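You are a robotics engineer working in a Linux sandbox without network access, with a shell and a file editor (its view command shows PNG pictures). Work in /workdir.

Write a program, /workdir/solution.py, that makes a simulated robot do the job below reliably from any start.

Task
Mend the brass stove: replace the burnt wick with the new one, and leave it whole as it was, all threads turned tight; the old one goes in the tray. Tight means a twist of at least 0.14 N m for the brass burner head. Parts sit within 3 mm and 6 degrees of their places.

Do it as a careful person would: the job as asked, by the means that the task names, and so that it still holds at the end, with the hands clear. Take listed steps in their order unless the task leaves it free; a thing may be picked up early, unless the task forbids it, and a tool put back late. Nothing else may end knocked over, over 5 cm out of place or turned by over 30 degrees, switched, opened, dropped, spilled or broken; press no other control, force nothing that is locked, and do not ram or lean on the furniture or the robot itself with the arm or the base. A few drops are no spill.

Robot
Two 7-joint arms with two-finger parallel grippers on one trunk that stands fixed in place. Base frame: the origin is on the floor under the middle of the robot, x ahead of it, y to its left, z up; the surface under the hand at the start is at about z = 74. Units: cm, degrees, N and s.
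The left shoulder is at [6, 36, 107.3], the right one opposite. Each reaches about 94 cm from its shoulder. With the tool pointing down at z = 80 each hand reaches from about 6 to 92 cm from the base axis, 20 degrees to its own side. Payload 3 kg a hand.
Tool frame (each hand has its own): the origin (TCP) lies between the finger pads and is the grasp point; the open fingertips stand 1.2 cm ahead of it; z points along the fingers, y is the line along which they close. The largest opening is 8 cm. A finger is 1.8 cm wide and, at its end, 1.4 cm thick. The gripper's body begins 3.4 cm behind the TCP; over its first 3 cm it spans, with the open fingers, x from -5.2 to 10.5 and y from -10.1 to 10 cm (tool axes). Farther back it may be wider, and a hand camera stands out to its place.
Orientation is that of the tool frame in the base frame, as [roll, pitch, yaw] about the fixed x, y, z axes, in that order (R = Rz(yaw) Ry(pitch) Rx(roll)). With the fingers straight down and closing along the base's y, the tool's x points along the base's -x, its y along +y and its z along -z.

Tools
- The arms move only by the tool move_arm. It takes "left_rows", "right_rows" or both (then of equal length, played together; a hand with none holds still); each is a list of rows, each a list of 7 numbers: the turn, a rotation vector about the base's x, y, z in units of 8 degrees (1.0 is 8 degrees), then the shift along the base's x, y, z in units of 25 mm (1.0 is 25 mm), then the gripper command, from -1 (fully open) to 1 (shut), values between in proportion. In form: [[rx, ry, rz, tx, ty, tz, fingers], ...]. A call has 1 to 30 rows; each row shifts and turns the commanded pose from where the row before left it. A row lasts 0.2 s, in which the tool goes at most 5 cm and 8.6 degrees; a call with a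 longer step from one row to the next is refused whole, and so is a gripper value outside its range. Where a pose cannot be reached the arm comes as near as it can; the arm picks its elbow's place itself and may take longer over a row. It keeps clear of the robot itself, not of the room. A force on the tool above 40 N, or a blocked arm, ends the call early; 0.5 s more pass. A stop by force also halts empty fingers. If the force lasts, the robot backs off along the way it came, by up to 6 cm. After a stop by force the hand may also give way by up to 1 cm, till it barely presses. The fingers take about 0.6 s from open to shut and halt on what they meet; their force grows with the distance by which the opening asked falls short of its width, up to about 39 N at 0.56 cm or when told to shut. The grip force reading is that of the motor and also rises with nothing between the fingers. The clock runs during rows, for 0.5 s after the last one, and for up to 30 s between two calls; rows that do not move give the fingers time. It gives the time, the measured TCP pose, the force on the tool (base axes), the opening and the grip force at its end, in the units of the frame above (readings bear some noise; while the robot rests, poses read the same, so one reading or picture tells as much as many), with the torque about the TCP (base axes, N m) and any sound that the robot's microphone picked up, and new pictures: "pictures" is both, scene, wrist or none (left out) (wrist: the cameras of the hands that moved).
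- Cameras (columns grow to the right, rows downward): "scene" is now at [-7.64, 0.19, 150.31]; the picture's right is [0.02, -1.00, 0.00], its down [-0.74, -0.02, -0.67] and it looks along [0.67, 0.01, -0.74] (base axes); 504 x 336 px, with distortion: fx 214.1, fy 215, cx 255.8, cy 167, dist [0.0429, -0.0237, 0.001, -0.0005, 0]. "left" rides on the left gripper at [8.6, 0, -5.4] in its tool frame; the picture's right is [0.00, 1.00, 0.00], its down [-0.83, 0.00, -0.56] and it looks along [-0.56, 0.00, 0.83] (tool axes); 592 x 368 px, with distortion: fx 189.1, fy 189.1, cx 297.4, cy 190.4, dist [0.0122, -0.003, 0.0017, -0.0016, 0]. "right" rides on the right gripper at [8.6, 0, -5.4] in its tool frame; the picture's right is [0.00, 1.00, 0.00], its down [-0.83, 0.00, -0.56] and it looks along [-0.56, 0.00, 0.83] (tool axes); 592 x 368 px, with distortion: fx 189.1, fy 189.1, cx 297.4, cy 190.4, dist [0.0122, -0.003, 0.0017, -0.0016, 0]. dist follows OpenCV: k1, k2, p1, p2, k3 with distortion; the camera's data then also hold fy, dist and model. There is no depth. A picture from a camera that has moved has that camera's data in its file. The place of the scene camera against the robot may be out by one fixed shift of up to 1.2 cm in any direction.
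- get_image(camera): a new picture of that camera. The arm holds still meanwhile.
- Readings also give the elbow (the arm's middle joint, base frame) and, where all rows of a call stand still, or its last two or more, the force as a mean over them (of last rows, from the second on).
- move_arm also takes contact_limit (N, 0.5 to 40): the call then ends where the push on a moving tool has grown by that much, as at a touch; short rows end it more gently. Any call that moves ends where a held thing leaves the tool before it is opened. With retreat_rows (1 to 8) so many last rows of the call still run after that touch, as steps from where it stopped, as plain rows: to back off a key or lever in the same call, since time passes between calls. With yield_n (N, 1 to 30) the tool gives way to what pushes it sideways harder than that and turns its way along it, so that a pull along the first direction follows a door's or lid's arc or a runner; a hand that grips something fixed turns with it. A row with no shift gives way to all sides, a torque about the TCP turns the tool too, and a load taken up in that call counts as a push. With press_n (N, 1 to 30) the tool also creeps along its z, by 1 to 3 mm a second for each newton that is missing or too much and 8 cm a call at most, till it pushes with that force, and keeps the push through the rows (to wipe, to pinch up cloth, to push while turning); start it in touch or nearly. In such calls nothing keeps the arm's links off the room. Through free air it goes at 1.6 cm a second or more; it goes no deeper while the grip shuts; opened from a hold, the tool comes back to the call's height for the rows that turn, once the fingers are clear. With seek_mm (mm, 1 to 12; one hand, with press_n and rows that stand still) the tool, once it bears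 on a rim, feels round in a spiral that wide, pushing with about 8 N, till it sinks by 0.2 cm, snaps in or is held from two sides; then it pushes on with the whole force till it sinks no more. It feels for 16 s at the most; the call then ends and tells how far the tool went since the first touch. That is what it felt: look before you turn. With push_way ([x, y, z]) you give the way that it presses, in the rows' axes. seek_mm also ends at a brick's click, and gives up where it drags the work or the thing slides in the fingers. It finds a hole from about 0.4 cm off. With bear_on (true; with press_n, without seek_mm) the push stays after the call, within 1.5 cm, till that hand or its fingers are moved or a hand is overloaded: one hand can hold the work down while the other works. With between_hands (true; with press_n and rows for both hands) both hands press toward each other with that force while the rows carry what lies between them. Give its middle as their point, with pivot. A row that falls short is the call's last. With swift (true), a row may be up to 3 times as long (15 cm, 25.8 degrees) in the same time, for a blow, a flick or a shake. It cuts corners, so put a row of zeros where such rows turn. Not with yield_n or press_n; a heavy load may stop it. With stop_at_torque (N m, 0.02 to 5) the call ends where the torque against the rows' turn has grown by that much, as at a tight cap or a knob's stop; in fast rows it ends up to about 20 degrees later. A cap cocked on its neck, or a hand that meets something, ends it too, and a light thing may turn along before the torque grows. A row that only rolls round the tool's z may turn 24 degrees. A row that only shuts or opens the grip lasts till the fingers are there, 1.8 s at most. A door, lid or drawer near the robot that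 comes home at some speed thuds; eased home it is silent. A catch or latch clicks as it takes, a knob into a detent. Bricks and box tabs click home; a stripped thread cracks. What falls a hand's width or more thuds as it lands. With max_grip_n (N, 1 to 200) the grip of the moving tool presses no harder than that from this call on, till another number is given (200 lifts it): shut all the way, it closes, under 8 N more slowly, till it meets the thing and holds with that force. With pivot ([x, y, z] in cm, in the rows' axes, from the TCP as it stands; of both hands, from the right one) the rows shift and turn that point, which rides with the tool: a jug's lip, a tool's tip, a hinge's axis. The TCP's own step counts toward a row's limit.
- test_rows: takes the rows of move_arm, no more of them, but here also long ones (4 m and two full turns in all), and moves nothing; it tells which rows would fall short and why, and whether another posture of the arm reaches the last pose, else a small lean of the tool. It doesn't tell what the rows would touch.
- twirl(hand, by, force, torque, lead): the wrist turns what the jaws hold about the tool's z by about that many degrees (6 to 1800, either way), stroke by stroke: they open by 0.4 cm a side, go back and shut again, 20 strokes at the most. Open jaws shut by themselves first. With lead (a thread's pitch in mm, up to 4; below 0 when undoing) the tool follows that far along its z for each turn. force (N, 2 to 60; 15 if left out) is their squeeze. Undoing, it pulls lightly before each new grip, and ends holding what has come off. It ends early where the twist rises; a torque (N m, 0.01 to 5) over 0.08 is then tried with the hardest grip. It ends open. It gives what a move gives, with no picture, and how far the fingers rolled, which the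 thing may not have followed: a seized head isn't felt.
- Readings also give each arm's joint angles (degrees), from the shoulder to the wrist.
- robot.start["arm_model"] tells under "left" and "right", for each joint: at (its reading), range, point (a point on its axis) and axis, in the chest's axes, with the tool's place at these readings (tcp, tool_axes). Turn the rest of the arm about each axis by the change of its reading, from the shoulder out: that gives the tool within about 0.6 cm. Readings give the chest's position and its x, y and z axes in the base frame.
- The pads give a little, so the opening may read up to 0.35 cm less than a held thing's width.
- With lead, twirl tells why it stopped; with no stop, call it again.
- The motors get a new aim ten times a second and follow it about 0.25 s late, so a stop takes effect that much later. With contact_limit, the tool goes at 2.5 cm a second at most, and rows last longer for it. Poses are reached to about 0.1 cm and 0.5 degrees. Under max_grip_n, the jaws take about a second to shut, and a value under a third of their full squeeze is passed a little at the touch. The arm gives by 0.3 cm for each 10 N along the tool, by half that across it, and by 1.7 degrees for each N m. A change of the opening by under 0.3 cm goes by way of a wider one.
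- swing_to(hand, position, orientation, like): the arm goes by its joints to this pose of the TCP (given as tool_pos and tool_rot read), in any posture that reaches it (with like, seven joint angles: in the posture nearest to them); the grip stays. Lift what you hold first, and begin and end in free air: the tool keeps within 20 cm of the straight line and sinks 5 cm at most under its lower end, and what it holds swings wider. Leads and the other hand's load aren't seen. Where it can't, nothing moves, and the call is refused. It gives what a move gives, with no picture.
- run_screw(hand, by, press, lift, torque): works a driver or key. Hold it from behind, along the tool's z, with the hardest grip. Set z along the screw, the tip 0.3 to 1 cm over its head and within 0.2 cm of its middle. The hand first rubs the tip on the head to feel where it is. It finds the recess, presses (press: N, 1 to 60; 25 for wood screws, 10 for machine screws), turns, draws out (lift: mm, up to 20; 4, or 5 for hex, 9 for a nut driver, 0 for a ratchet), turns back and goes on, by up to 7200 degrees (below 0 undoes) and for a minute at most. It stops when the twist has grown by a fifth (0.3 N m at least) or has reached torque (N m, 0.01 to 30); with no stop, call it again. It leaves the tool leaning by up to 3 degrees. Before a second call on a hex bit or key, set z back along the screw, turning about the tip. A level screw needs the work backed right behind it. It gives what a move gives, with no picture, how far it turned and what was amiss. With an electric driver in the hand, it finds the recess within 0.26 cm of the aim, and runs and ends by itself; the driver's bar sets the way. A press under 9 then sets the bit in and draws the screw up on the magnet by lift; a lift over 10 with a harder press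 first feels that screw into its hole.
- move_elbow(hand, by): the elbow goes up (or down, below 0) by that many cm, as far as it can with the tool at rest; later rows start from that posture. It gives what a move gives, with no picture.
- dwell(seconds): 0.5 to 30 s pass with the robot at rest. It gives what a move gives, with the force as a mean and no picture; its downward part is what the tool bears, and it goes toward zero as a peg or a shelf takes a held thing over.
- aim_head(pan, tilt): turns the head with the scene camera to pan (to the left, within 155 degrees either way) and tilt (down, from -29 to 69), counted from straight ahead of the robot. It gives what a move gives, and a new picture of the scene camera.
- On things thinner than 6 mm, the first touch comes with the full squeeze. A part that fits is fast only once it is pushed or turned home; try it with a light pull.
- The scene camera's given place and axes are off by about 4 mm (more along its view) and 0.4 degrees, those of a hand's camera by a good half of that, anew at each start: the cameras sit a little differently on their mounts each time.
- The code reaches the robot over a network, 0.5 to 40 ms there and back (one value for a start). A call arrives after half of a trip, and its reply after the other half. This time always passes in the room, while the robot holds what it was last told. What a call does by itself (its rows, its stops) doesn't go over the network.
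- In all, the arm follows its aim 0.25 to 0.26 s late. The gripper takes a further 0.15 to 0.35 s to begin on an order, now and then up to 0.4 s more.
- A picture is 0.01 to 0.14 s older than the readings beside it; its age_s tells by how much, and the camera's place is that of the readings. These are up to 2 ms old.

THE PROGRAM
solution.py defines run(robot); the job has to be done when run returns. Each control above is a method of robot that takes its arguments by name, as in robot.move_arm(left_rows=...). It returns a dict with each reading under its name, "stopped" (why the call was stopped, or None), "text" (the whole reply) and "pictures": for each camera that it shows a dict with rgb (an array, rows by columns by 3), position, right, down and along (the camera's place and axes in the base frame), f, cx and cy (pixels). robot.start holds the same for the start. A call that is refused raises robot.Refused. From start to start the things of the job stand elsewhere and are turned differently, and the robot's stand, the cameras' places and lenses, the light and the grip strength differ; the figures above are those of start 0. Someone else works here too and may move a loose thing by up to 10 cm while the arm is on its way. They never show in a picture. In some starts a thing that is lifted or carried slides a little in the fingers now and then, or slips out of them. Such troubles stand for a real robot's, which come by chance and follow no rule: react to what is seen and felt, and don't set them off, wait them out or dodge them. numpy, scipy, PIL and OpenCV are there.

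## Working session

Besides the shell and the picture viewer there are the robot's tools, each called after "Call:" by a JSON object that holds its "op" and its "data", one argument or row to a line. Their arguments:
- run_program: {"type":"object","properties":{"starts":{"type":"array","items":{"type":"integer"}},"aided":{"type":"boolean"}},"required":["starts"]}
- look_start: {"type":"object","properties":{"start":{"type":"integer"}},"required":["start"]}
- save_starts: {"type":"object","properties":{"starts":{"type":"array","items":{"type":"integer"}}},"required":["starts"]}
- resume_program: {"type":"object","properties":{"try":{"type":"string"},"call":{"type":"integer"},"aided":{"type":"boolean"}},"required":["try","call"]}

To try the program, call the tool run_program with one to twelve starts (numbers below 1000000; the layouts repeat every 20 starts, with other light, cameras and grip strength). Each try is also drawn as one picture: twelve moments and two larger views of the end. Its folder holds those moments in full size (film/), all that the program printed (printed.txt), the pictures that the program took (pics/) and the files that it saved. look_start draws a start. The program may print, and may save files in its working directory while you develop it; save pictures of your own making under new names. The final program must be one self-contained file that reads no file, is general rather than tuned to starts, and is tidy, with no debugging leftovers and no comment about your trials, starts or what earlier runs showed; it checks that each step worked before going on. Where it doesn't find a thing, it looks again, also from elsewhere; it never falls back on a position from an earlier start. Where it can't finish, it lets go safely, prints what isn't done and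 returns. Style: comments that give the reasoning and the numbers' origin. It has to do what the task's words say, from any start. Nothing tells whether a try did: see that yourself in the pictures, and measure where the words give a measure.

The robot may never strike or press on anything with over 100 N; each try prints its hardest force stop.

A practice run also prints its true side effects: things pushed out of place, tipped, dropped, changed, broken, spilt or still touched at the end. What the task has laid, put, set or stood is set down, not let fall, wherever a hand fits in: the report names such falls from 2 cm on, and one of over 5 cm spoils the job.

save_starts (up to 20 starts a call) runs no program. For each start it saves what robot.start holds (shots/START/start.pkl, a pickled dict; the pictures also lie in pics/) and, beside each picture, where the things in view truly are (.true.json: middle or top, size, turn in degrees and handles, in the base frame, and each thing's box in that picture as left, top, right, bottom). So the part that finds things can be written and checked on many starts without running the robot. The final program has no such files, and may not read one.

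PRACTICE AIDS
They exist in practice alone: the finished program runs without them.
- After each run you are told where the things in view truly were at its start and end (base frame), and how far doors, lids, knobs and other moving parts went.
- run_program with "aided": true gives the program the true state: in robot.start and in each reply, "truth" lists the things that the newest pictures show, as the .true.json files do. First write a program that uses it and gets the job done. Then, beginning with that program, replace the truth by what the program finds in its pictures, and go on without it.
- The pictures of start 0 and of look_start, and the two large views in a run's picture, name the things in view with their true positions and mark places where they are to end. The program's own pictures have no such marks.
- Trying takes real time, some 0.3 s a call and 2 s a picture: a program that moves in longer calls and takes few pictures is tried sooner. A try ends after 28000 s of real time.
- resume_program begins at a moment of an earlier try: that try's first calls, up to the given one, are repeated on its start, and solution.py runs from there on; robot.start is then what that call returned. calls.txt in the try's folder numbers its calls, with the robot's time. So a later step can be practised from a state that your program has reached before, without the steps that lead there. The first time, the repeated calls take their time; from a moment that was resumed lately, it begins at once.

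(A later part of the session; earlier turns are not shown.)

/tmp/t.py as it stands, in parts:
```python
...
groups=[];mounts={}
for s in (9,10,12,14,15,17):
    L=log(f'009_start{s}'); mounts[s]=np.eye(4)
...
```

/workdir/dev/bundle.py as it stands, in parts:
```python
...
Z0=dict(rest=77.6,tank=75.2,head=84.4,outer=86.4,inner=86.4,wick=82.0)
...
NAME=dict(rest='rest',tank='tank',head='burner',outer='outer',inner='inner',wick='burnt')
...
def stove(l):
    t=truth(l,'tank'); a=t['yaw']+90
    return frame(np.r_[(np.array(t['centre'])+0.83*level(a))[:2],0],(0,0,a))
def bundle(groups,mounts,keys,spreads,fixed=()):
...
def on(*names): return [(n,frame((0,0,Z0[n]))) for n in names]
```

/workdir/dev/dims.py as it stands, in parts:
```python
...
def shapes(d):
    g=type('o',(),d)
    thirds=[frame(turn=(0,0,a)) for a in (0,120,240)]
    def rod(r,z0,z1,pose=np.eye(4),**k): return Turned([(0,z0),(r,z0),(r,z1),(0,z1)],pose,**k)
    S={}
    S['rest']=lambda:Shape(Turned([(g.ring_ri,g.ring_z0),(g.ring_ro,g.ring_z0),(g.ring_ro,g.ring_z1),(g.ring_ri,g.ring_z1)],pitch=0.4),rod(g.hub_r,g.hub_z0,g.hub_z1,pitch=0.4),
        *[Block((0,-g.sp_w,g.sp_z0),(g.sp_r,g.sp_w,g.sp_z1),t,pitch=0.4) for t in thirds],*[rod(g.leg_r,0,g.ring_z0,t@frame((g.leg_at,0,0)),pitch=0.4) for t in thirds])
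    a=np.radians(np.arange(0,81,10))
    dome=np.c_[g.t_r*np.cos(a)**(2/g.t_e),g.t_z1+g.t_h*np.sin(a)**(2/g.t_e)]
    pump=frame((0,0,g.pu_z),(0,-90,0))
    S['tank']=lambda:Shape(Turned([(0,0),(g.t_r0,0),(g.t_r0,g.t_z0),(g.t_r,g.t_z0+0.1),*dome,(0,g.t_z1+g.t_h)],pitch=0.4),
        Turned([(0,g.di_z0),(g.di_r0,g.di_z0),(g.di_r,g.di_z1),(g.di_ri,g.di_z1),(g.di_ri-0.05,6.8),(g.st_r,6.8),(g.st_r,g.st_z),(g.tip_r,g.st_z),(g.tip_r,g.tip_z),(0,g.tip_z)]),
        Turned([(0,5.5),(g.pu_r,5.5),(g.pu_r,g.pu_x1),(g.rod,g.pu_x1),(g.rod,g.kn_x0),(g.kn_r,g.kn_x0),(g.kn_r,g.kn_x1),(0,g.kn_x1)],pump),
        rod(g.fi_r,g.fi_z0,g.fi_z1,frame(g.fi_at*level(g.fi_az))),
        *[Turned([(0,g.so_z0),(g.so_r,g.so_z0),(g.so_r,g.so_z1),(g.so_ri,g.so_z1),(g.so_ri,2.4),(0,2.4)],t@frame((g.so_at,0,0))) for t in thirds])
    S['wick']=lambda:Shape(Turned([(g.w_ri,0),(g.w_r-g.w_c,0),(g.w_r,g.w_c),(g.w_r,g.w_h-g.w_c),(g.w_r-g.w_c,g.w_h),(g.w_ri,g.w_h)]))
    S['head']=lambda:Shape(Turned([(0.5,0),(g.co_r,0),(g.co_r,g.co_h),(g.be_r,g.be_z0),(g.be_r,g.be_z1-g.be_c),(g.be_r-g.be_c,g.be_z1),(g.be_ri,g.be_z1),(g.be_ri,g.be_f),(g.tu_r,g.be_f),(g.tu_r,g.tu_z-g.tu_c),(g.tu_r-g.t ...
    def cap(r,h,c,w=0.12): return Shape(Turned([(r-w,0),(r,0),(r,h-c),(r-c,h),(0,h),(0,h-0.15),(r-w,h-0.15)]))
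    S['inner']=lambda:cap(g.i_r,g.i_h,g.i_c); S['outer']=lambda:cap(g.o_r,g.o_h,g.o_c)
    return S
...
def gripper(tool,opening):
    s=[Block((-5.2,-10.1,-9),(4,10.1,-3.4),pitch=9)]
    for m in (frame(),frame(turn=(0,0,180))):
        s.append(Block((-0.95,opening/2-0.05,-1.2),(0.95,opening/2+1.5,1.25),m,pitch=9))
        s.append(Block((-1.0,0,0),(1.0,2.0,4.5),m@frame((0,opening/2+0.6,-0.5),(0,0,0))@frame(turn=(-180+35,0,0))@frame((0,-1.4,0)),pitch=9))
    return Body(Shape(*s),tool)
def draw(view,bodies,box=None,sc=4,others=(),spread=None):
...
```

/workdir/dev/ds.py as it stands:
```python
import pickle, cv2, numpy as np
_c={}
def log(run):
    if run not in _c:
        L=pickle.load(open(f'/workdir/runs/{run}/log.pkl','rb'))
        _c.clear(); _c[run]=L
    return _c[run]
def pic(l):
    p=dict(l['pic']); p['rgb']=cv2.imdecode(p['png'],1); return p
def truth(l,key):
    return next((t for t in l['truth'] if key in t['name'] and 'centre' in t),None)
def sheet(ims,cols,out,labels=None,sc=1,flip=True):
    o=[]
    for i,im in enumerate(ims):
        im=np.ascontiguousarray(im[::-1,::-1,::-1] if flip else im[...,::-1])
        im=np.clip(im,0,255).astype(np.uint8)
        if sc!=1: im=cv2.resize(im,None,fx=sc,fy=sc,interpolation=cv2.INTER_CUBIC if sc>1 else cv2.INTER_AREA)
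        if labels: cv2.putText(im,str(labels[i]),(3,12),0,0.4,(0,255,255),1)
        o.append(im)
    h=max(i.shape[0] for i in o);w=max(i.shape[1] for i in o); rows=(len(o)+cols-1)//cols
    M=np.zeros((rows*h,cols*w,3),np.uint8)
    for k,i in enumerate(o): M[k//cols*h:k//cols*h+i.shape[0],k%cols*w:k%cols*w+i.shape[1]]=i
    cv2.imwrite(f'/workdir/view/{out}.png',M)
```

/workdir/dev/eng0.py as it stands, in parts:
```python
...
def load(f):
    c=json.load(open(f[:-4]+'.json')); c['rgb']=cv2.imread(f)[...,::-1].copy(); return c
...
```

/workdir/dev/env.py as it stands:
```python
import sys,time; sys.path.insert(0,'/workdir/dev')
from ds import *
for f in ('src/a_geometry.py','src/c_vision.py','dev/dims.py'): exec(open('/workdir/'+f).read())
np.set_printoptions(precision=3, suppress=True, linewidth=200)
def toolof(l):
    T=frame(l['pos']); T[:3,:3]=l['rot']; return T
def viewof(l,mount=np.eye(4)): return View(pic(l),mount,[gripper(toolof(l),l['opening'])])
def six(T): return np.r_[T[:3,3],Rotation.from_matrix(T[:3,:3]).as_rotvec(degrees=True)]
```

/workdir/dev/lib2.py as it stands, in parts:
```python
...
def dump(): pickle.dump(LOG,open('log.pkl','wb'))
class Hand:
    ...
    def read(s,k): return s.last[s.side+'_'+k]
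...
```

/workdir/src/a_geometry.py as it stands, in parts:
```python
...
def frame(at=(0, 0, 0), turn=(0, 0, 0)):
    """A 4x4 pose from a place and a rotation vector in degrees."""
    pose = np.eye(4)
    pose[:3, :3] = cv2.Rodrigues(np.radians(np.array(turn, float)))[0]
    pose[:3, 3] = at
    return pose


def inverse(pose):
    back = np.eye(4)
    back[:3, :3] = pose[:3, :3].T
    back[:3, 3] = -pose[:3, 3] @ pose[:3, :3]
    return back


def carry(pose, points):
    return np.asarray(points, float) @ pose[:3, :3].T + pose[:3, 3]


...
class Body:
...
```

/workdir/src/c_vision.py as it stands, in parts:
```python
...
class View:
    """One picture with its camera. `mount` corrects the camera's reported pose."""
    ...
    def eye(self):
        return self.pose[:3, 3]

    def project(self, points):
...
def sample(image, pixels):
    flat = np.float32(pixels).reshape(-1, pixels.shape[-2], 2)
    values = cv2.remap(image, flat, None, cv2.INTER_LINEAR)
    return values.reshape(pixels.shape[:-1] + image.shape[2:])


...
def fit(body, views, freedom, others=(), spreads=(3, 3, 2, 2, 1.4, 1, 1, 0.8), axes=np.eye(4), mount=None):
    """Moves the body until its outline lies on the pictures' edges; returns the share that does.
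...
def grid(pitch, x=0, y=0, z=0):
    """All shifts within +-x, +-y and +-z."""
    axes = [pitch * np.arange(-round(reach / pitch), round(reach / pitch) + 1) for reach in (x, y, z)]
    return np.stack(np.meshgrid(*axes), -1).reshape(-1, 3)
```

```bash
cd /workdir && sed -i 's/for s in (9,10,12,14,15,17)/for s in (9,10,12,15,17,18)/' /tmp/t.py && cp /tmp/t.py dev/fitdims.py && time python3 /tmp/t.py
```

```text
3 {'rest': '0.80/1.29', 'tank': '0.73/1.30', 'head': '0.75/1.49', 'outer': '0.82/1.25', 'wick': '0.79/1.36', 'inner': '0.58/1.54'}
2.5 {'rest': '0.84/0.82', 'tank': '0.74/1.01', 'head': '0.76/1.21', 'outer': '0.83/0.92', 'wick': '0.78/1.18', 'inner': '0.59/1.16'}
2 {'rest': '0.85/0.61', 'tank': '0.73/0.86', 'head': '0.74/1.06', 'outer': '0.81/0.79', 'wick': '0.75/1.02', 'inner': '0.57/1.02'}
2 {'rest': '0.85/0.58', 'tank': '0.74/0.84', 'head': '0.74/1.05', 'outer': '0.81/0.81', 'wick': '0.75/1.01', 'inner': '0.56/1.07'}
2 {'rest': '0.85/0.58', 'tank': '0.74/0.83', 'head': '0.74/1.05', 'outer': '0.81/0.81', 'wick': '0.75/1.01', 'inner': '0.55/1.08'}
2 {'rest': '0.85/0.59', 'tank': '0.75/0.74', 'head': '0.81/0.79', 'outer': '0.85/0.71', 'wick': '0.77/0.97', 'inner': '0.62/0.85'}
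1.5 {'rest': '0.82/0.53', 'tank': '0.73/0.64', 'head': '0.78/0.68', 'outer': '0.81/0.62', 'wick': '0.72/0.90', 'inner': '0.59/0.73'}
1.5 {'rest': '0.82/0.53', 'tank': '0.73/0.63', 'head': '0.78/0.67', 'outer': '0.81/0.62', 'wick': '0.74/0.87', 'inner': '0.59/0.74'}
1.5 {'rest': '0.82/0.53', 'tank': '0.73/0.62', 'head': '0.78/0.67', 'outer': '0.81/0.62', 'wick': '0.78/0.75', 'inner': '0.59/0.74'}
1 {'rest': '0.77/0.46', 'tank': '0.67/0.54', 'head': '0.71/0.56', 'outer': '0.74/0.51', 'wick': '0.70/0.62', 'inner': '0.52/0.63'}
1 {'rest': '0.78/0.45', 'tank': '0.67/0.53', 'head': '0.71/0.55', 'outer': '0.74/0.51', 'wick': '0.74/0.56', 'inner': '0.52/0.62'}
1 {'rest': '0.78/0.45', 'tank': '0.66/0.53', 'head': '0.71/0.55', 'outer': '0.74/0.50', 'wick': '0.75/0.53', 'inner': '0.52/0.62'}
0.8 {'rest': '0.74/0.41', 'tank': '0.62/0.48', 'head': '0.67/0.48', 'outer': '0.70/0.44', 'wick': '0.70/0.47', 'inner': '0.47/0.56'}
0.8 {'rest': '0.74/0.41', 'tank': '0.62/0.47', 'head': '0.67/0.48', 'outer': '0.70/0.44', 'wick': '0.70/0.47', 'inner': '0.47/0.55'}
{'ring_ro': 6.9871, 'ring_ri': 6.0527, 'ring_z0': 13.0035, 'ring_z1': 13.1503, 'sp_w': 0.2461, 'sp_z0': 12.924, 'sp_z1': 14.0357, 'sp_r': 6.9689, 'hub_r': 1.085, 'hub_z0': 12.9431, 'hub_z1': 13.9641, 'leg_r': 0.2832, 'leg_at': 6.5779, 't_r0': 6.1534, 't_r': 6.2409, 't_z1': 1.784, 't_h': 4.0028, 't_e': 3.2275, 'so_r': 0.5458, 'so_ri': 0.5278, 'so_z0': 1.9424, 'so_z1': 4.3216, 'so_at': 6.6031, 'pu_z': 3.1556, 'pu_r': 0.6448, 'pu_x1': 7.1896, 'kn_r': 0.6841, 'kn_x0': 7.9925, 'kn_x1': 8.6579, 'fi_at': 4.2894, 'fi_az': -60.2608, 'fi_r': 0.7706, 'fi_z0': 5.7559, 'fi_z1': 5.795, 'di_r': 2.1103, 'di_ri': 2.0978, 'di_z1': 7.2555, 'di_r0': 2.1222, 'st_r': 0.5988, 'st_z': 9.1917, 'tip_r': 0.3755, 'tip_z': 9.848, 'w_r': 2.1154, 'w_ri': 0.8418, 'w_h':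 1.3069, 'w_c': 0.5159, 'co_r': 0.9684, 'be_r': 2.1776, 'be_z0': 1.3467, 'be_z1': 2.4637, 'be_c': 0.03, 'be_ri': 1.9961, 'be_f': 2.0196, 'tu_r': 0.8032, 'tu_z': 3.6834, 'tu_c': 0.0425, 'i_r': 1.1009, 'i_h': 2.2487, 'i_c': 0.0441, 'o_r': 1.8564, 'o_h': 2.8934, 'o_c': 0.1022}
9 [-0.017  0.048 -0.349 -0.285  0.01   0.498]
10 [ 0.017  0.022  0.062 -0.186 -0.117  0.374]
12 [-0.019 -0.096 -0.069 -0.228  0.167  0.205]
15 [ 0.07  -0.179 -0.402 -0.162 -0.317  0.235]
17 [-0.009 -0.099 -0.046 -0.201  0.059 -0.31 ]
18 [ 0.107 -0.032 -0.219 -0.592  0.301  0.019]
real	3m38.613s
user	4m53.260s
sys	0m0.964s
```

```bash
cd /workdir && python3 - <<'E'
import json
D=json.load(open('dev/dims.json'))
D.update(so_r=0.58,so_ri=0.42,di_r=2.17,di_ri=2.05,di_r0=2.1,di_z1=7.3,w_r=1.9,w_ri=0.72,w_h=1.2,w_c=0.1,fi_z0=5.55,fi_z1=5.85,be_c=0.06,tu_c=0.12,tu_z=3.62,i_c=0.06,o_c=0.15)
json.dump(D,open('dev/dims.json','w'))
E
cat > /tmp/t.py <<'E'
exec(open('/workdir/dev/bundle.py').read())
S={k:f() for k,f in shapes(D).items()}
mounts={}
for s in (9,10,12,15,17,18):
    L=log(f'009_start{s}'); m=np.eye(4)
    ls=[l for l in L if l['tag'] in ('cal',)]; V=[viewof(l) for l in ls]
    P=stove(L[2]); B=[Body(S[n],P@o) for n,o in on('rest','tank','head','outer','wick')]
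    q=fit(B[0],V,[1,1,1,1,1,5],B[1:],mount=m,spreads=(3,3,2,2,1.4,1,1,.8,.8)); mounts[s]=m
    print(s,'%.2f'%q,six(m),six(B[0].pose)-np.r_[P[:2,3],77.6,0,0,0])
    for l in [l for l in L if l['tag'] in ('first','cal','over rest','grip rest')][:10]:
        v=viewof(l,m); b=Body(S['rest'],B[0].pose@frame((0,0,13.5))); b.pose=B[0].pose.copy()
        q=fit(b,[v],[1,1,1,1,1,5],B[1:],spreads=(2,1.4,1,1,.8,.8))
        d=inverse(B[0].pose@frame((0,0,13.3)))@b.pose@frame((0,0,13.3))
        if s in (9,15): print('    ',l['tag'],'%.2f'%q,six(d),l['pic']['age_s'],six(inverse(toolof(l))@v.reported)[:3])
E
time python3 /tmp/t.py
```

```text
9 0.82 [-0.135  0.042 -0.323 -0.263  0.318  0.095] [-0.078 -0.017 -0.031 -0.051 -0.051 -0.065]
     first 0.86 [ 0.004  0.019 -0.008  0.029  0.208  0.051] 0.024 [ 8.62   0.02  -5.545]
     cal 0.87 [ 0.004  0.002  0.01  -0.056 -0.057  0.01 ] 0.023 [ 8.63  0.   -5.56]
     cal 0.82 [ 0.013  0.019 -0.023  0.057  0.08  -0.077] 0.041 [ 8.567  0.065 -5.555]
     cal 0.83 [ 0.005  0.002  0.018  0.056  0.127 -0.089] 0.037 [ 8.493  0.031 -5.546]
     cal 0.84 [-0.014 -0.013  0.01   0.096 -0.079  0.021] 0.026 [ 8.549  0.04  -5.565]
     cal 0.83 [ 0.006  0.003 -0.017  0.078 -0.252  0.113] 0.021 [ 8.589  0.068 -5.536]
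     cal 0.82 [-0.018 -0.02   0.013 -0.069 -0.182  0.062] 0.034 [ 8.644  0.054 -5.515]
     cal 0.81 [-0.034  0.019 -0.005 -0.041  0.02  -0.048] 0.042 [ 8.587  0.025 -5.566]
     over rest 0.83 [ 0.015 -0.009  0.01   0.095  0.007  0.026] 0.029 [ 8.629  0.004 -5.545]
     grip rest 0.71 [-0.017 -0.024 -0.002 -0.042 -0.036  0.156] 0.045 [ 8.629 -0.    -5.535]
10 0.76 [ 0.014  0.061  0.069 -0.049 -0.131  0.197] [ 0.098 -0.062 -0.009 -0.11  -0.158 -0.235]
12 0.70 [-0.127 -0.062 -0.125 -0.213  0.471 -0.301] [-0.061  0.072  0.076  0.024 -0.061  0.429]
15 0.78 [-0.029 -0.142 -0.382 -0.047 -0.05   0.027] [-0.072  0.083 -0.028  0.058  0.07  -0.231]
     first 0.83 [ 0.035  0.022  0.005 -0.068  0.105  0.105] 0.106 [ 8.61  0.06 -5.54]
     cal 0.84 [ 0.01  -0.002  0.028  0.046 -0.181  0.023] 0.088 [ 8.6    0.065 -5.53 ]
     cal 0.76 [-0.002  0.011  0.01  -0.022 -0.059 -0.19 ] 0.095 [ 8.513  0.032 -5.52 ]
     cal 0.81 [ 0.033 -0.012 -0.006 -0.107 -0.044 -0.139] 0.102 [ 8.54  -0.022 -5.555]
     cal 0.83 [-0.033  0.003 -0.006  0.067 -0.073  0.146] 0.089 [ 8.538 -0.023 -5.537]
     cal 0.78 [ 0.003 -0.007 -0.011 -0.079 -0.257  0.095] 0.082 [ 8.58   0.015 -5.521]
     cal 0.83 [-0.031 -0.008 -0.023  0.06  -0.201  0.057] 0.08 [ 8.64   0.056 -5.485]
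     cal 0.79 [ 0.001  0.018 -0.011 -0.014  0.084  0.006] 0.088 [ 8.579  0.038 -5.562]
     over rest 0.82 [ 0.032  0.029  0.008  0.021 -0.087  0.074] 0.108 [ 8.61   0.065 -5.525]
     grip rest 0.70 [ 0.023 -0.001  0.004 -0.032 -0.24   0.11 ] 0.1 [ 8.6    0.025 -5.525]
17 0.79 [ 0.147 -0.039 -0.071 -0.053 -0.393  0.328] [-0.001  0.076  0.022  0.163 -0.042 -0.533]
18 0.74 [ 0.166  0.03  -0.227 -0.442  0.153  0.213] [-0.119  0.051  0.012  0.103  0.111 -0.384]
real	0m16.190s
user	0m16.175s
sys	0m0.184s
```

```bash
cd /workdir && cat >> dev/env.py <<'E'
CAM=frame((8.6,0,-5.4)); CAM[:3,:3]=np.array([[0,1,0],[-0.8272,0,-0.5619],[-0.5619,0,0.8272]]).T
def viewof(l,mount=np.eye(4)):
    v=View(pic(l),mount,[gripper(toolof(l),l['opening'])] if l['cam']!='scene' else [])
    if l['cam']!='scene':
        v.given=v.reported; v.reported=toolof(l)@CAM; v.pose=v.reported@mount
    return v
E
cat > /tmp/t.py <<'E'
exec(open('/workdir/dev/bundle.py').read())
S={k:f() for k,f in shapes(D).items()}
mounts={}
for s in range(9,19):
    L=log(f'009_start{s}'); m=np.eye(4)
    ls=[l for l in L if l['tag'] in ('cal',)]; V=[viewof(l) for l in ls]
    P=stove(L[2]); B=[Body(S[n],P@o) for n,o in on('rest','tank','head','outer','wick')]
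    q=fit(B[0],V,[1,1,1,1,1,5],B[1:],mount=m,spreads=(3,3,2,2,1.4,1,1,.8,.8)); mounts[s]=m
    print(s,'%.2f'%q,six(m),six(B[0].pose@frame((0,0,13.3)))-np.r_[P[:2,3],90.9,0,0,0])
    if s in (9,15):
        for v in V: print('    ',six(inverse(v.reported)@v.given), (v.given-v.reported)[:3,3])
pickle.dump(mounts,open('/workdir/dev/mounts.pkl','wb'))
E
time python3 /tmp/t.py
```

```text
9 0.82 [-0.156  0.119 -0.337 -0.253  0.407  0.001] [-0.02   0.017 -0.13   0.019 -0.004  0.023]
     [-0.     0.065 -0.149 -0.049 -0.046 -0.158] [-0.03 -0.    0.16]
     [ 0.065  0.114 -0.11   0.046  0.004 -0.05 ] [-0.059  0.044  0.155]
     [ 0.031  0.17  -0.06  -0.041  0.034  0.039] [-0.111  0.008  0.145]
     [ 0.04   0.135 -0.108 -0.014  0.111 -0.03 ] [-0.134  0.006  0.117]
     [ 0.068  0.085 -0.106  0.033  0.026 -0.03 ] [-0.054  0.088  0.112]
     [ 0.054  0.028 -0.12   0.096 -0.022 -0.025] [-0.045  0.035  0.122]
     [ 0.025  0.104 -0.13  -0.016 -0.061 -0.14 ] [-0.059  0.023  0.156]
10 0.77 [-0.046  0.114  0.016 -0.139  0.08   0.078] [-0.019  0.026 -0.083  0.018  0.03  -0.066]
11 0.75 [ 0.064 -0.062 -0.048 -0.192 -0.213  0.228] [-0.034 -0.003 -0.14  -0.02  -0.101 -0.252]
12 0.69 [-0.106 -0.013 -0.16  -0.318  0.451 -0.336] [-0.031  0.031 -0.013  0.099  0.003  0.387]
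13 0.73 [-0.278  0.16  -0.109 -0.306  0.41  -0.251] [-0.012  0.025 -0.03   0.016 -0.193  0.506]
14 0.80 [-0.08   0.257 -0.13  -0.15   0.063  0.113] [-0.037  0.012 -0.097  0.011 -0.009  0.076]
15 0.78 [-0.028 -0.088 -0.391 -0.065 -0.065  0.001] [-0.025  0.035 -0.119  0.064  0.063 -0.174]
     [ 0.065  0.073 -0.107 -0.067 -0.061  0.019] [-0.     0.065  0.13 ]
     [ 0.032  0.139 -0.05   0.022 -0.007  0.019] [-0.016  0.091  0.12 ]
     [-0.022  0.137 -0.094 -0.003 -0.073  0.052] [-0.049  0.042  0.155]
     [-0.023  0.128 -0.078 -0.039  0.088  0.017] [-0.107  0.064  0.087]
     [ 0.015  0.085 -0.089  0.05  -0.011  0.045] [-0.001  0.079  0.095]
     [ 0.056  0.014 -0.093 -0.042 -0.058  0.052] [0.008 0.056 0.093]
     [ 0.038  0.109 -0.122 -0.054 -0.007 -0.054] [-0.049  0.038  0.156]
16 0.73 [ 0.115  0.369 -0.03  -0.083 -0.02   0.304] [-0.032  0.011 -0.086  0.079  0.016 -0.256]
17 0.79 [ 0.088  0.026 -0.101 -0.067 -0.203  0.056] [-0.033 -0.014 -0.067  0.046 -0.145 -0.325]
18 0.75 [ 0.191  0.069 -0.273 -0.558  0.047  0.298] [-0.043 -0.005 -0.085  0.178  0.091 -0.448]
real	0m12.406s
user	0m12.440s
sys	0m0.172s
```

```bash
cd /workdir && python3 - <<'E'
s=open('dev/fitdims.py').read()
s=s.replace("D.update(so_ri=0.42,fi_r=0.8,fi_z0=5.5,fi_z1=5.85)\n","")
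s=s.replace("('t_z0','rod','di_z0','co_h')","('t_z0','rod','di_z0','co_h','so_ri','di_ri','w_r','w_h','w_c','fi_z0','be_c','tu_c','i_c','o_c','t_z1','di_r0','co_r')")
s=s.replace("bundle(groups,mounts,['t_z1'],[3,2.5,2,2])","bundle(groups,mounts,['t_h'],[2,1.5])").replace("[2,2,1.5,1.5,1.5,1,1,1,0.8,0.8]","[1.5,1.5,1,1,1,0.8,0.8]")
s=s.replace("mounts[s]=np.eye(4)","mounts[s]=pickle.load(open('/workdir/dev/mounts.pkl','rb'))[s]")
open('dev/fitdims.py','w').write(s)
E
time python3 dev/fitdims.py | tail -9
```

```text
0.8 {'rest': '0.75/0.41', 'tank': '0.60/0.52', 'head': '0.66/0.49', 'outer': '0.69/0.45', 'wick': '0.49/0.68', 'inner': '0.45/0.51'}
0.8 {'rest': '0.75/0.40', 'tank': '0.60/0.52', 'head': '0.66/0.49', 'outer': '0.69/0.45', 'wick': '0.48/0.68', 'inner': '0.45/0.51'}
{'ring_ro': 6.929, 'ring_ri': 6.0063, 'ring_z0': 12.9153, 'ring_z1': 13.0726, 'sp_w': 0.245, 'sp_z0': 12.841, 'sp_z1': 13.947, 'sp_r': 6.9127, 'hub_r': 1.0749, 'hub_z0': 12.8577, 'hub_z1': 13.8759, 'leg_r': 0.2794, 'leg_at': 6.5382, 't_r0': 6.1102, 't_r': 6.1921, 't_h': 3.9748, 't_e': 3.1821, 'so_r': 0.552, 'so_z0': 1.9576, 'so_z1': 4.2109, 'so_at': 6.5708, 'pu_z': 3.1198, 'pu_r': 0.6406, 'pu_x1': 7.1263, 'kn_r': 0.6792, 'kn_x0': 7.9267, 'kn_x1': 8.5864, 'fi_at': 4.2889, 'fi_az': -59.7205, 'fi_r': 0.7493, 'fi_z1': 5.6941, 'di_r': 2.1071, 'di_z1': 7.204, 'st_r': 0.5928, 'st_z': 9.1363, 'tip_r': 0.3592, 'tip_z': 9.8015, 'w_ri': 0.8142, 'be_r': 2.1602, 'be_z0': 1.2917, 'be_z1': 2.4056, 'be_ri': 1.9899, 'be_f': 1.9116, 'tu_r': 0.7933, 'tu_z': 3.6644, 'i_r': 1.0873, 'i_h': 2.1674, 'o_r': 1.8445, 'o_h': 2.8346}
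9 [ 0.014  0.155 -0.247 -0.219 -0.044  0.508]
10 [ 0.057  0.132  0.141 -0.105 -0.209  0.425]
12 [ 0.019  0.032  0.017 -0.145  0.098  0.325]
15 [ 0.084 -0.069 -0.291 -0.06  -0.363  0.267]
17 [ 0.017  0.037  0.05  -0.048  0.006 -0.072]
18 [ 0.167  0.101 -0.141 -0.481  0.101  0.247]
real	2m30.815s
user	3m10.918s
sys	0m1.091s
```

View /workdir/view/a.png

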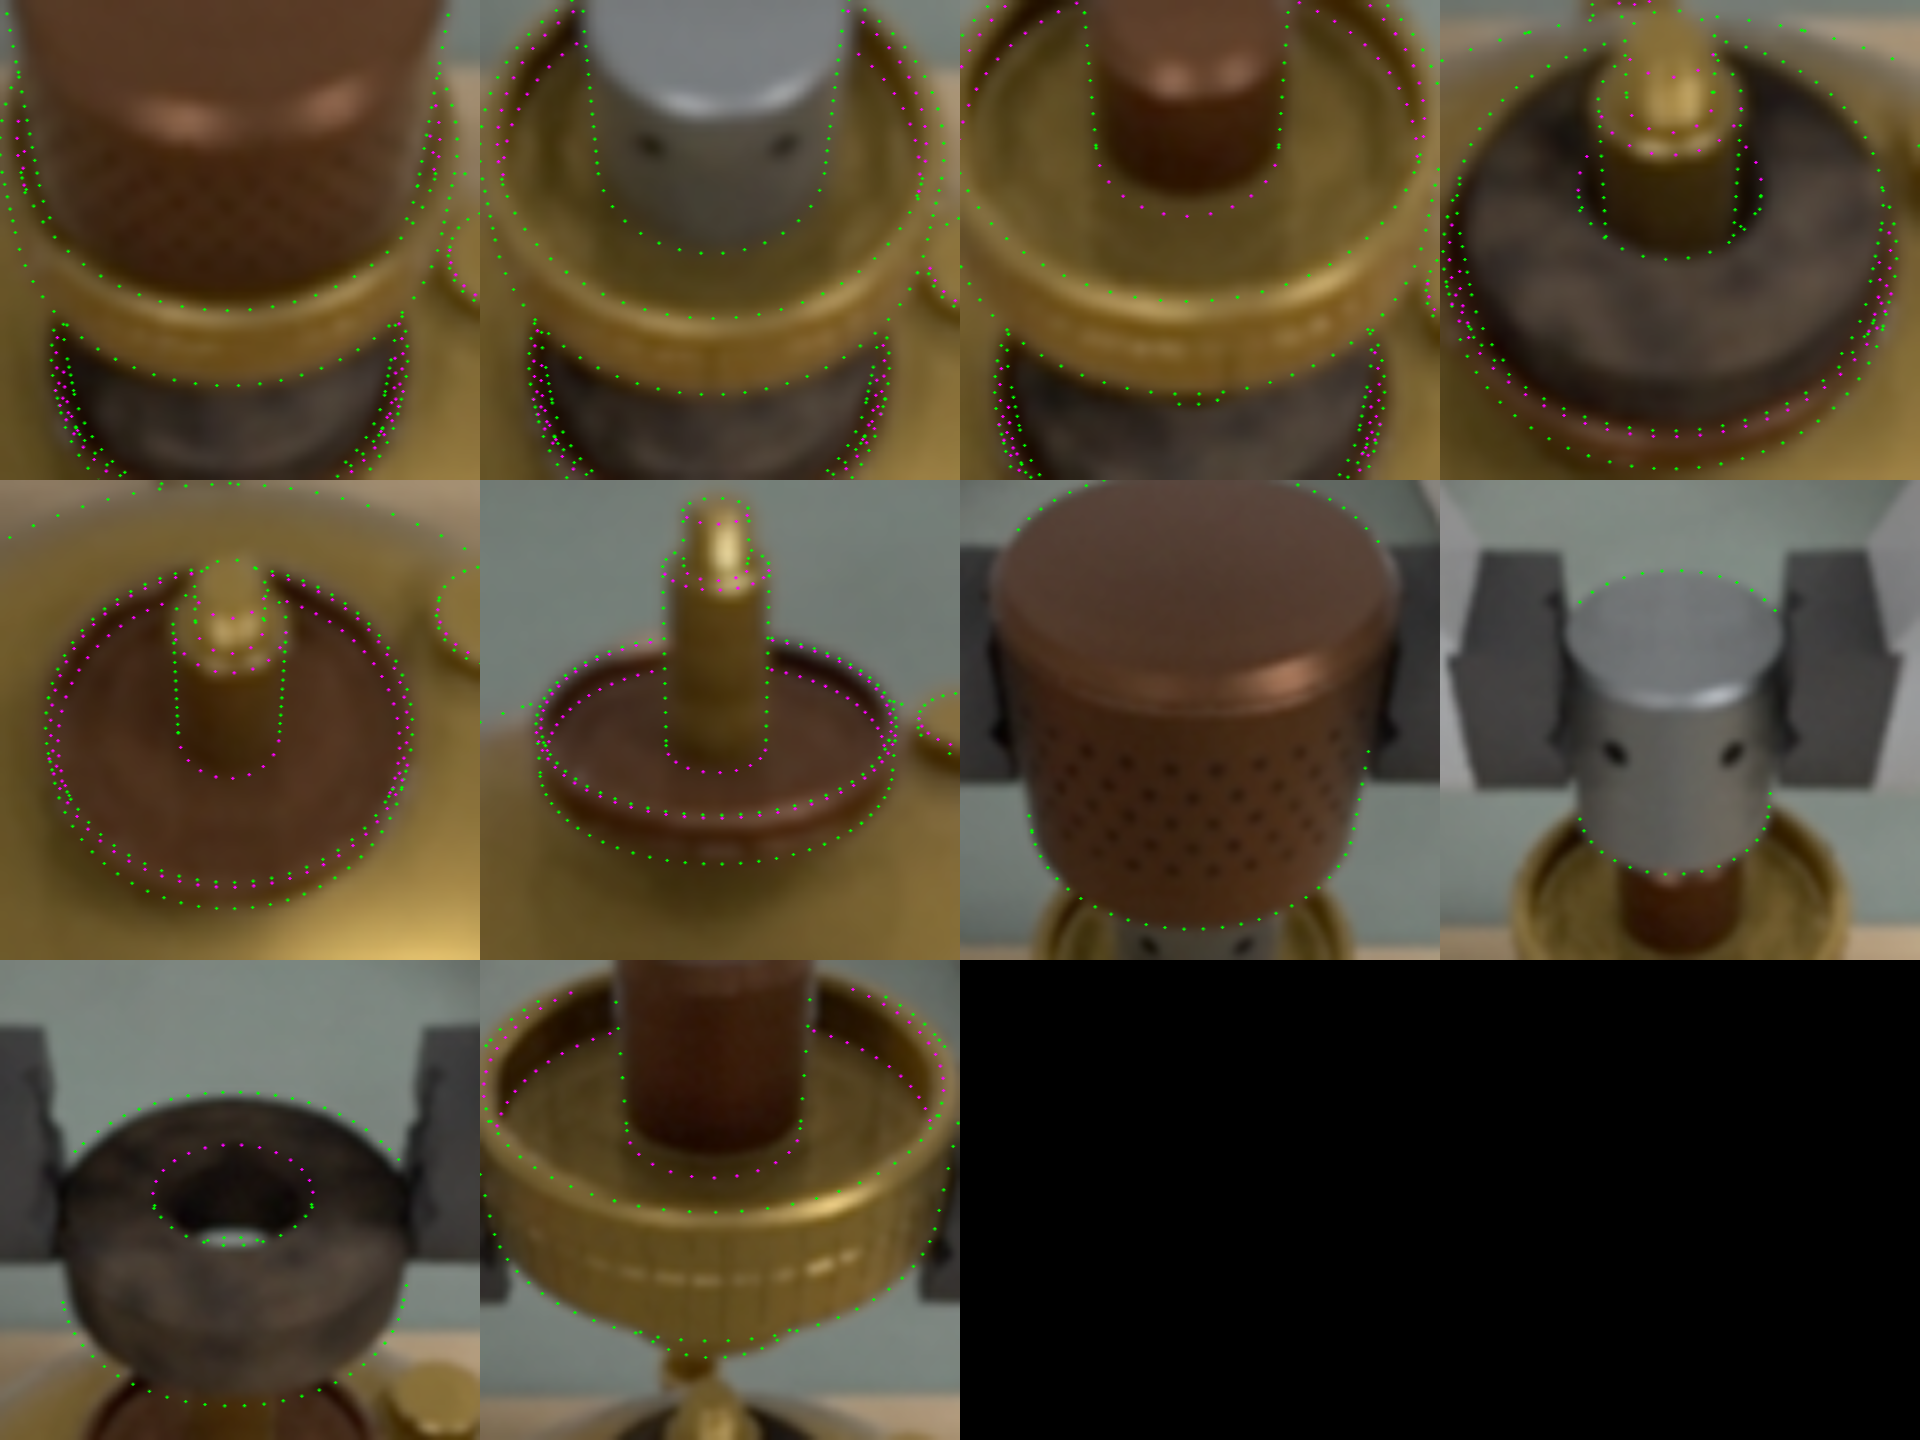

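```bash
cd /workdir && python3 - <<'E'
import json
D=json.load(open('dev/dims.json')); D.update(w_c=0.25,w_ci=0.15,be_f=2.0,be_fi=2.15,w_ri=0.72,di_ri=2.0,fi_z0=5.4)
json.dump(D,open('dev/dims.json','w'))
s=open('dev/dims.py').read()
s=s.replace("[(g.w_ri,0),(g.w_r-g.w_c,0),(g.w_r,g.w_c),(g.w_r,g.w_h-g.w_c),(g.w_r-g.w_c,g.w_h),(g.w_ri,g.w_h)]","[(g.w_ri+g.w_ci,0),(g.w_r-g.w_c,0),(g.w_r,g.w_c),(g.w_r,g.w_h-g.w_c),(g.w_r-g.w_c,g.w_h),(g.w_ri+g.w_ci,g.w_h),(g.w_ri,g.w_h-g.w_ci),(g.w_ri,g.w_ci)]").replace("(g.tu_r,g.be_f)","(g.tu_r,g.be_fi)").replace("w_c=0.1,","w_c=0.1,w_ci=0.1,be_fi=2.1,")
open('dev/dims.py','w').write(s)
E
cat > dev/fitdims.py <<'E'
exec(open('/workdir/dev/bundle.py').read())
groups=[];mounts={}
for s in (9,10,12,15,17,18):
    L=log(f'009_start{s}'); mounts[s]=pickle.load(open('/workdir/dev/mounts.pkl','rb'))[s]
    T=lambda *t:[l for l in L if l['tag'] in t]
    obs=[(viewof(l),on('rest','tank','head','outer','wick')) for l in T('first','cal','over rest')]
    obs+=[(viewof(l),on('tank','head','outer','wick')) for l in T('over outer')]
    obs+=[(viewof(l),on('tank','head','inner','wick')) for l in T('over inner','after drop outer')]
    obs+=[(viewof(l),on('tank','head','wick')) for l in T('over burner','after drop inner')]
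    groups.append(dict(start=s,pose=stove(L[2]),free=[1,1,0,0,0,2],obs=obs))
    groups.append(dict(start=s,pose=stove(T('bare')[0]),free=[1,1,0,0,0,2],obs=[(viewof(l),on('tank')) for l in T('bare','after drop burnt','survey')]))
    for n in ('outer','inner','wick','head'):
        l=T('held '+NAME[n])[-1]; t=truth(l,NAME[n]); g=T('grip '+NAME[n])[0]
        z=Z0[n]+l['pos'][2]-g['pos'][2] if n!='head' else t['foot_top_z'][0]
        groups.append(dict(start=s,pose=frame(np.r_[t['centre'][:2],z]),free=[.2,.2,0,0,0,0],obs=[(viewof(l),[(n,np.eye(4))])]))
    t=truth(T('near new wick')[0],'new wick'); assert t['tilt']==0
    groups.append(dict(start=s,pose=frame(np.r_[t['centre'][:2],t['foot_top_z'][0]]),free=[.2,.2,0,0,0,0],obs=[(viewof(l),[('wick',np.eye(4))]) for l in T('near new wick')]))
keys=[k for k in D if k not in ('t_z0','rod','di_z0','co_h','so_ri','di_ri','w_r','w_h','w_ci','fi_z0','be_c','tu_c','i_c','o_c','t_z1','di_r0','co_r')]
bundle(groups,mounts,['t_h'],[2,1.5])
bundle(groups,mounts,keys,[1.5,1.5,1,1,1,0.8,0.8])
print({k:D[k] for k in keys})
for s in mounts: print(s,six(mounts[s]))
S={k:f() for k,f in shapes(D).items()}
ims=[]
for g,i in ((4,0),(5,0),(6,0),(6,1),(1,0),(1,2),(1,3),(1,5)):
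    G=groups[7+g]; v,p=G['obs'][i]; B=[Body(S[n],G['pose']@o) for n,o in p]
    ims.append(draw(v,B,sc=480))
sheet(ims,4,'a')
E
time python3 dev/fitdims.py | tail -8
```

```text
0.8 {'rest': '0.77/0.39', 'tank': '0.58/0.54', 'head': '0.64/0.52', 'outer': '0.71/0.42', 'wick': '0.58/0.52', 'inner': '0.53/0.47'}
{'ring_ro': 6.9817, 'ring_ri': 6.0619, 'ring_z0': 12.926, 'ring_z1': 13.0999, 'sp_w': 0.2449, 'sp_z0': 12.8563, 'sp_z1': 13.9738, 'sp_r': 6.9664, 'hub_r': 1.0851, 'hub_z0': 12.8784, 'hub_z1': 13.9017, 'leg_r': 0.2836, 'leg_at': 6.5827, 't_r0': 5.9262, 't_r': 6.229, 't_h': 3.8696, 't_e': 3.2613, 'so_r': 0.5563, 'so_z0': 1.9236, 'so_z1': 4.155, 'so_at': 6.6447, 'pu_z': 3.0476, 'pu_r': 0.6523, 'pu_x1': 7.1901, 'kn_r': 0.6747, 'kn_x0': 7.9955, 'kn_x1': 8.6858, 'fi_at': 4.2886, 'fi_az': -59.8417, 'fi_r': 0.74, 'fi_z1': 5.699, 'di_r': 2.1485, 'di_z1': 7.0865, 'st_r': 0.5991, 'st_z': 9.1134, 'tip_r': 0.3826, 'tip_z': 9.7626, 'w_ri': 0.707, 'w_c': 0.1667, 'be_fi': 2.1463, 'be_r': 2.1398, 'be_z0': 1.2064, 'be_z1': 2.469, 'be_ri': 2.0275, 'be_f': 1.9405, 'tu_r': 0.8075, 'tu_z': 3.8026, 'i_r': 1.1205, 'i_h': 2.1619, 'o_r': 1.8552, 'o_h': 2.8866}
9 [-0.16   0.126 -0.407 -0.301  0.446  0.024]
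10 [-0.031  0.119  0.    -0.142  0.047  0.026]
12 [-0.006  0.015 -0.136 -0.176  0.176  0.35 ]
15 [-0.075 -0.084 -0.459 -0.1    0.088 -0.086]
17 [-0.007  0.019 -0.107 -0.093  0.073 -0.085]
18 [ 0.098  0.068 -0.297 -0.591  0.315  0.056]
real	2m38.901s
user	3m13.177s
sys	0m1.347s
```

View /workdir/view/a.png

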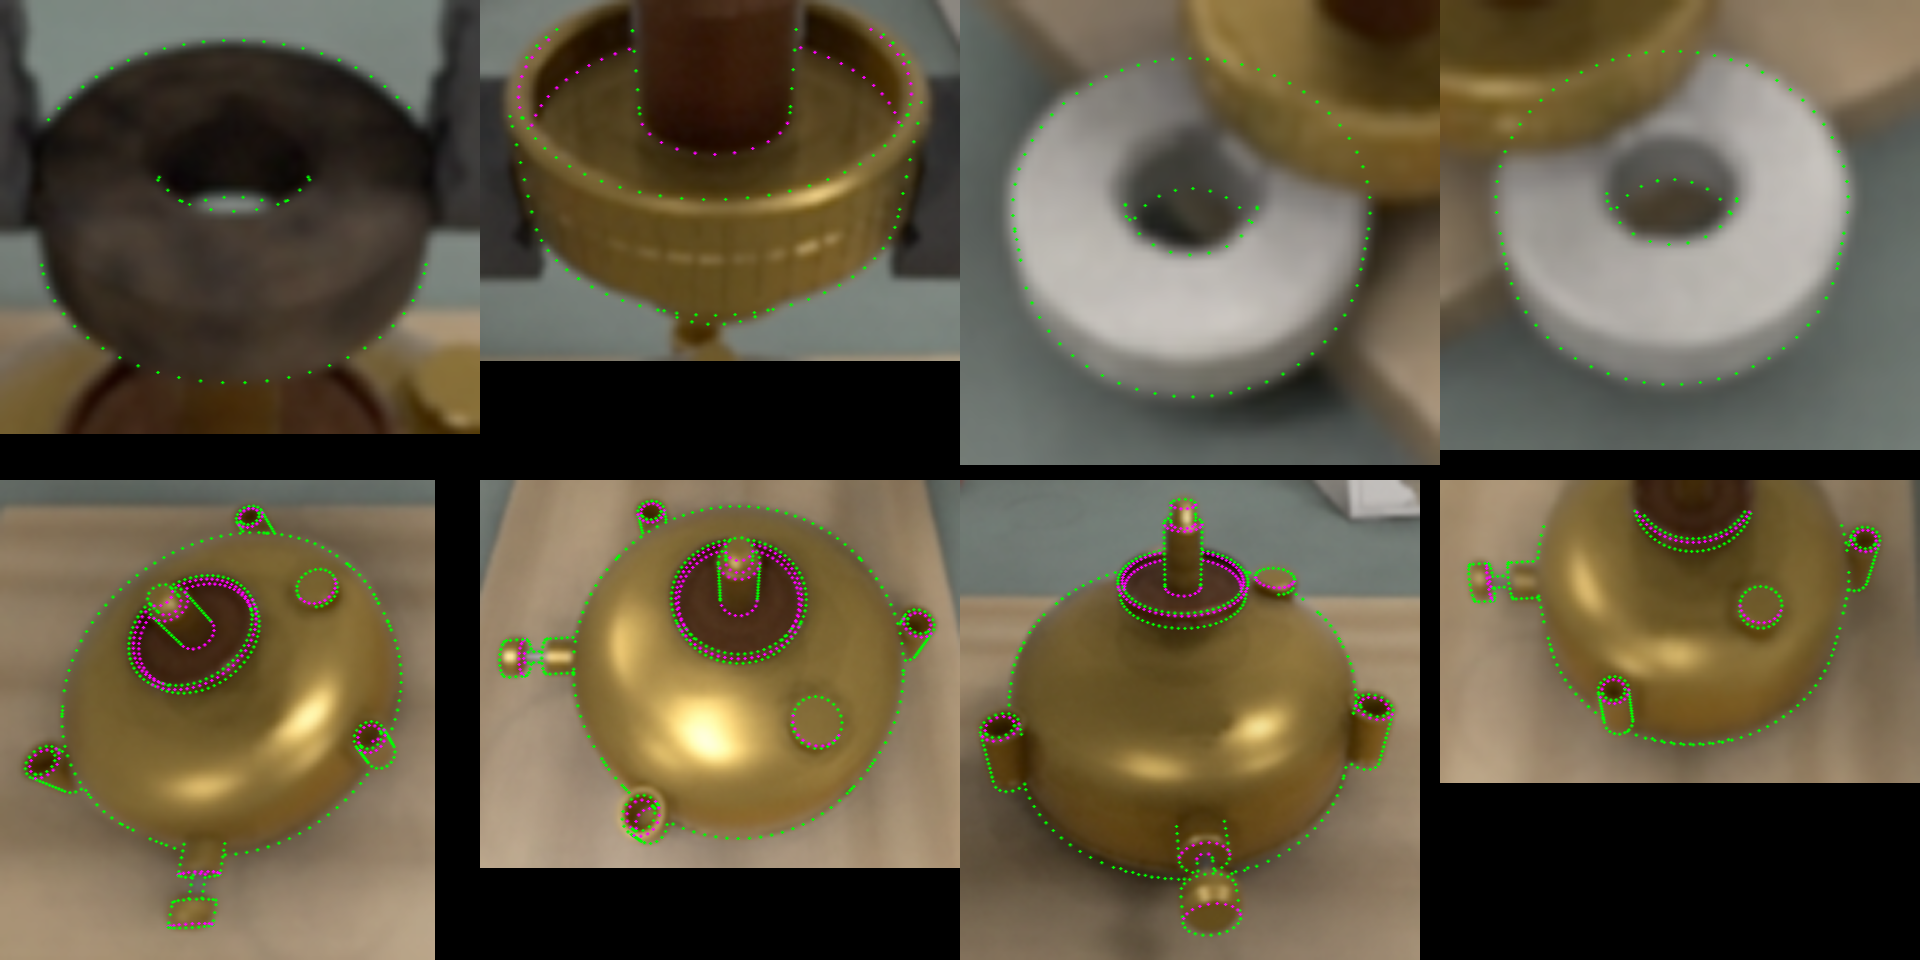

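```bash
cd /workdir && cat > /tmp/t.py <<'E'
exec(open('/workdir/dev/bundle.py').read())
ims=[]
def ch(c): c=np.log(np.maximum(c,1)); return '%3.0f %5.2f %5.2f'%(np.exp(c.mean()),c[0]-c[1],c[1]-c[2])
print('      band | mat | board | brass | wick | tray | rest   (brightness, ln R/G, ln G/B)')
for s in range(9,19):
    L=log(f'009_start{s}'); l=L[1]; v=viewof(l); P=stove(l); ims.append(v.rgb)
    at=lambda p:np.median(sample(v.rgb,v.project(np.array(p)+grid(0.1,0.2,0.2))[None])[0],0)
    w=truth(l,'new wick'); 
    print(s,' | '.join(ch(c) for c in [np.median(v.rgb[350:362,200:400].reshape(-1,3),0),at(carry(P,[5,-30,74])),at(carry(P,[0,-12,75.2])),at(carry(P,[-4,3,80])),at(np.array(w['centre'])+[0,1.3,.6]),at(truth(l,'tray')['centre']),at(carry(P,[-6.5,0,90.7]))]))
sheet(ims[:9],3,'a')
E
python3 /tmp/t.py
```

```text
      band | mat | board | brass | wick | tray | rest   (brightness, ln R/G, ln G/B)
9 145  0.00 -0.03 | 139 -0.11  0.05 | 173  0.16  0.24 |  69  0.27  0.88 | 251  0.01  0.03 |  59  1.28  0.10 |  72  0.11  0.07
10 103  0.03  0.01 |  97 -0.10  0.05 | 117  0.17  0.28 |  51  0.31  0.98 | 182  0.03  0.04 |  45  1.34  0.12 |  48  0.15  0.10
11  96 -0.03 -0.07 | 112 -0.18 -0.04 | 133  0.10  0.16 |  59  0.22  0.81 | 201 -0.03 -0.04 |  47  1.27  0.01 |  57  0.04 -0.04
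12 105  0.00 -0.02 |  87 -0.11  0.03 | 107  0.18  0.26 |  55  0.25  0.80 | 169  0.01  0.02 |  39  1.35  0.09 |  42  0.07  0.03
13  94 -0.00 -0.02 | 108 -0.13  0.04 | 138  0.14  0.25 |  50  0.27  0.99 | 207  0.01  0.01 |  44  1.30  0.10 |  55  0.13  0.10
14 130  0.04  0.01 | 125 -0.07  0.09 | 158  0.19  0.29 |  70  0.31  0.97 | 216  0.05  0.06 |  63  1.27  0.15 |  64  0.18  0.20
15 129  0.03  0.00 | 120 -0.09  0.09 | 147  0.19  0.28 |  66  0.28  0.62 | 216  0.04  0.05 |  59  1.28  0.13 |  59  0.12  0.07
16  90  0.03  0.00 |  96 -0.08  0.06 | 125  0.19  0.27 |  44  0.30  1.08 | 174  0.04  0.04 |  38  1.36  0.14 |  54  0.25  0.43
17  87 -0.01  0.01 |  98 -0.14  0.05 | 123  0.14  0.27 |  49  0.24  0.85 | 190 -0.01  0.04 |  39  1.29  0.17 |  50  0.05  0.07
18 108 -0.05 -0.06 | 101 -0.16  0.04 | 131  0.11  0.26 |  51  0.22  0.93 | 194 -0.02  0.02 |  49  1.26  0.09 |  52  0.07  0.11
```

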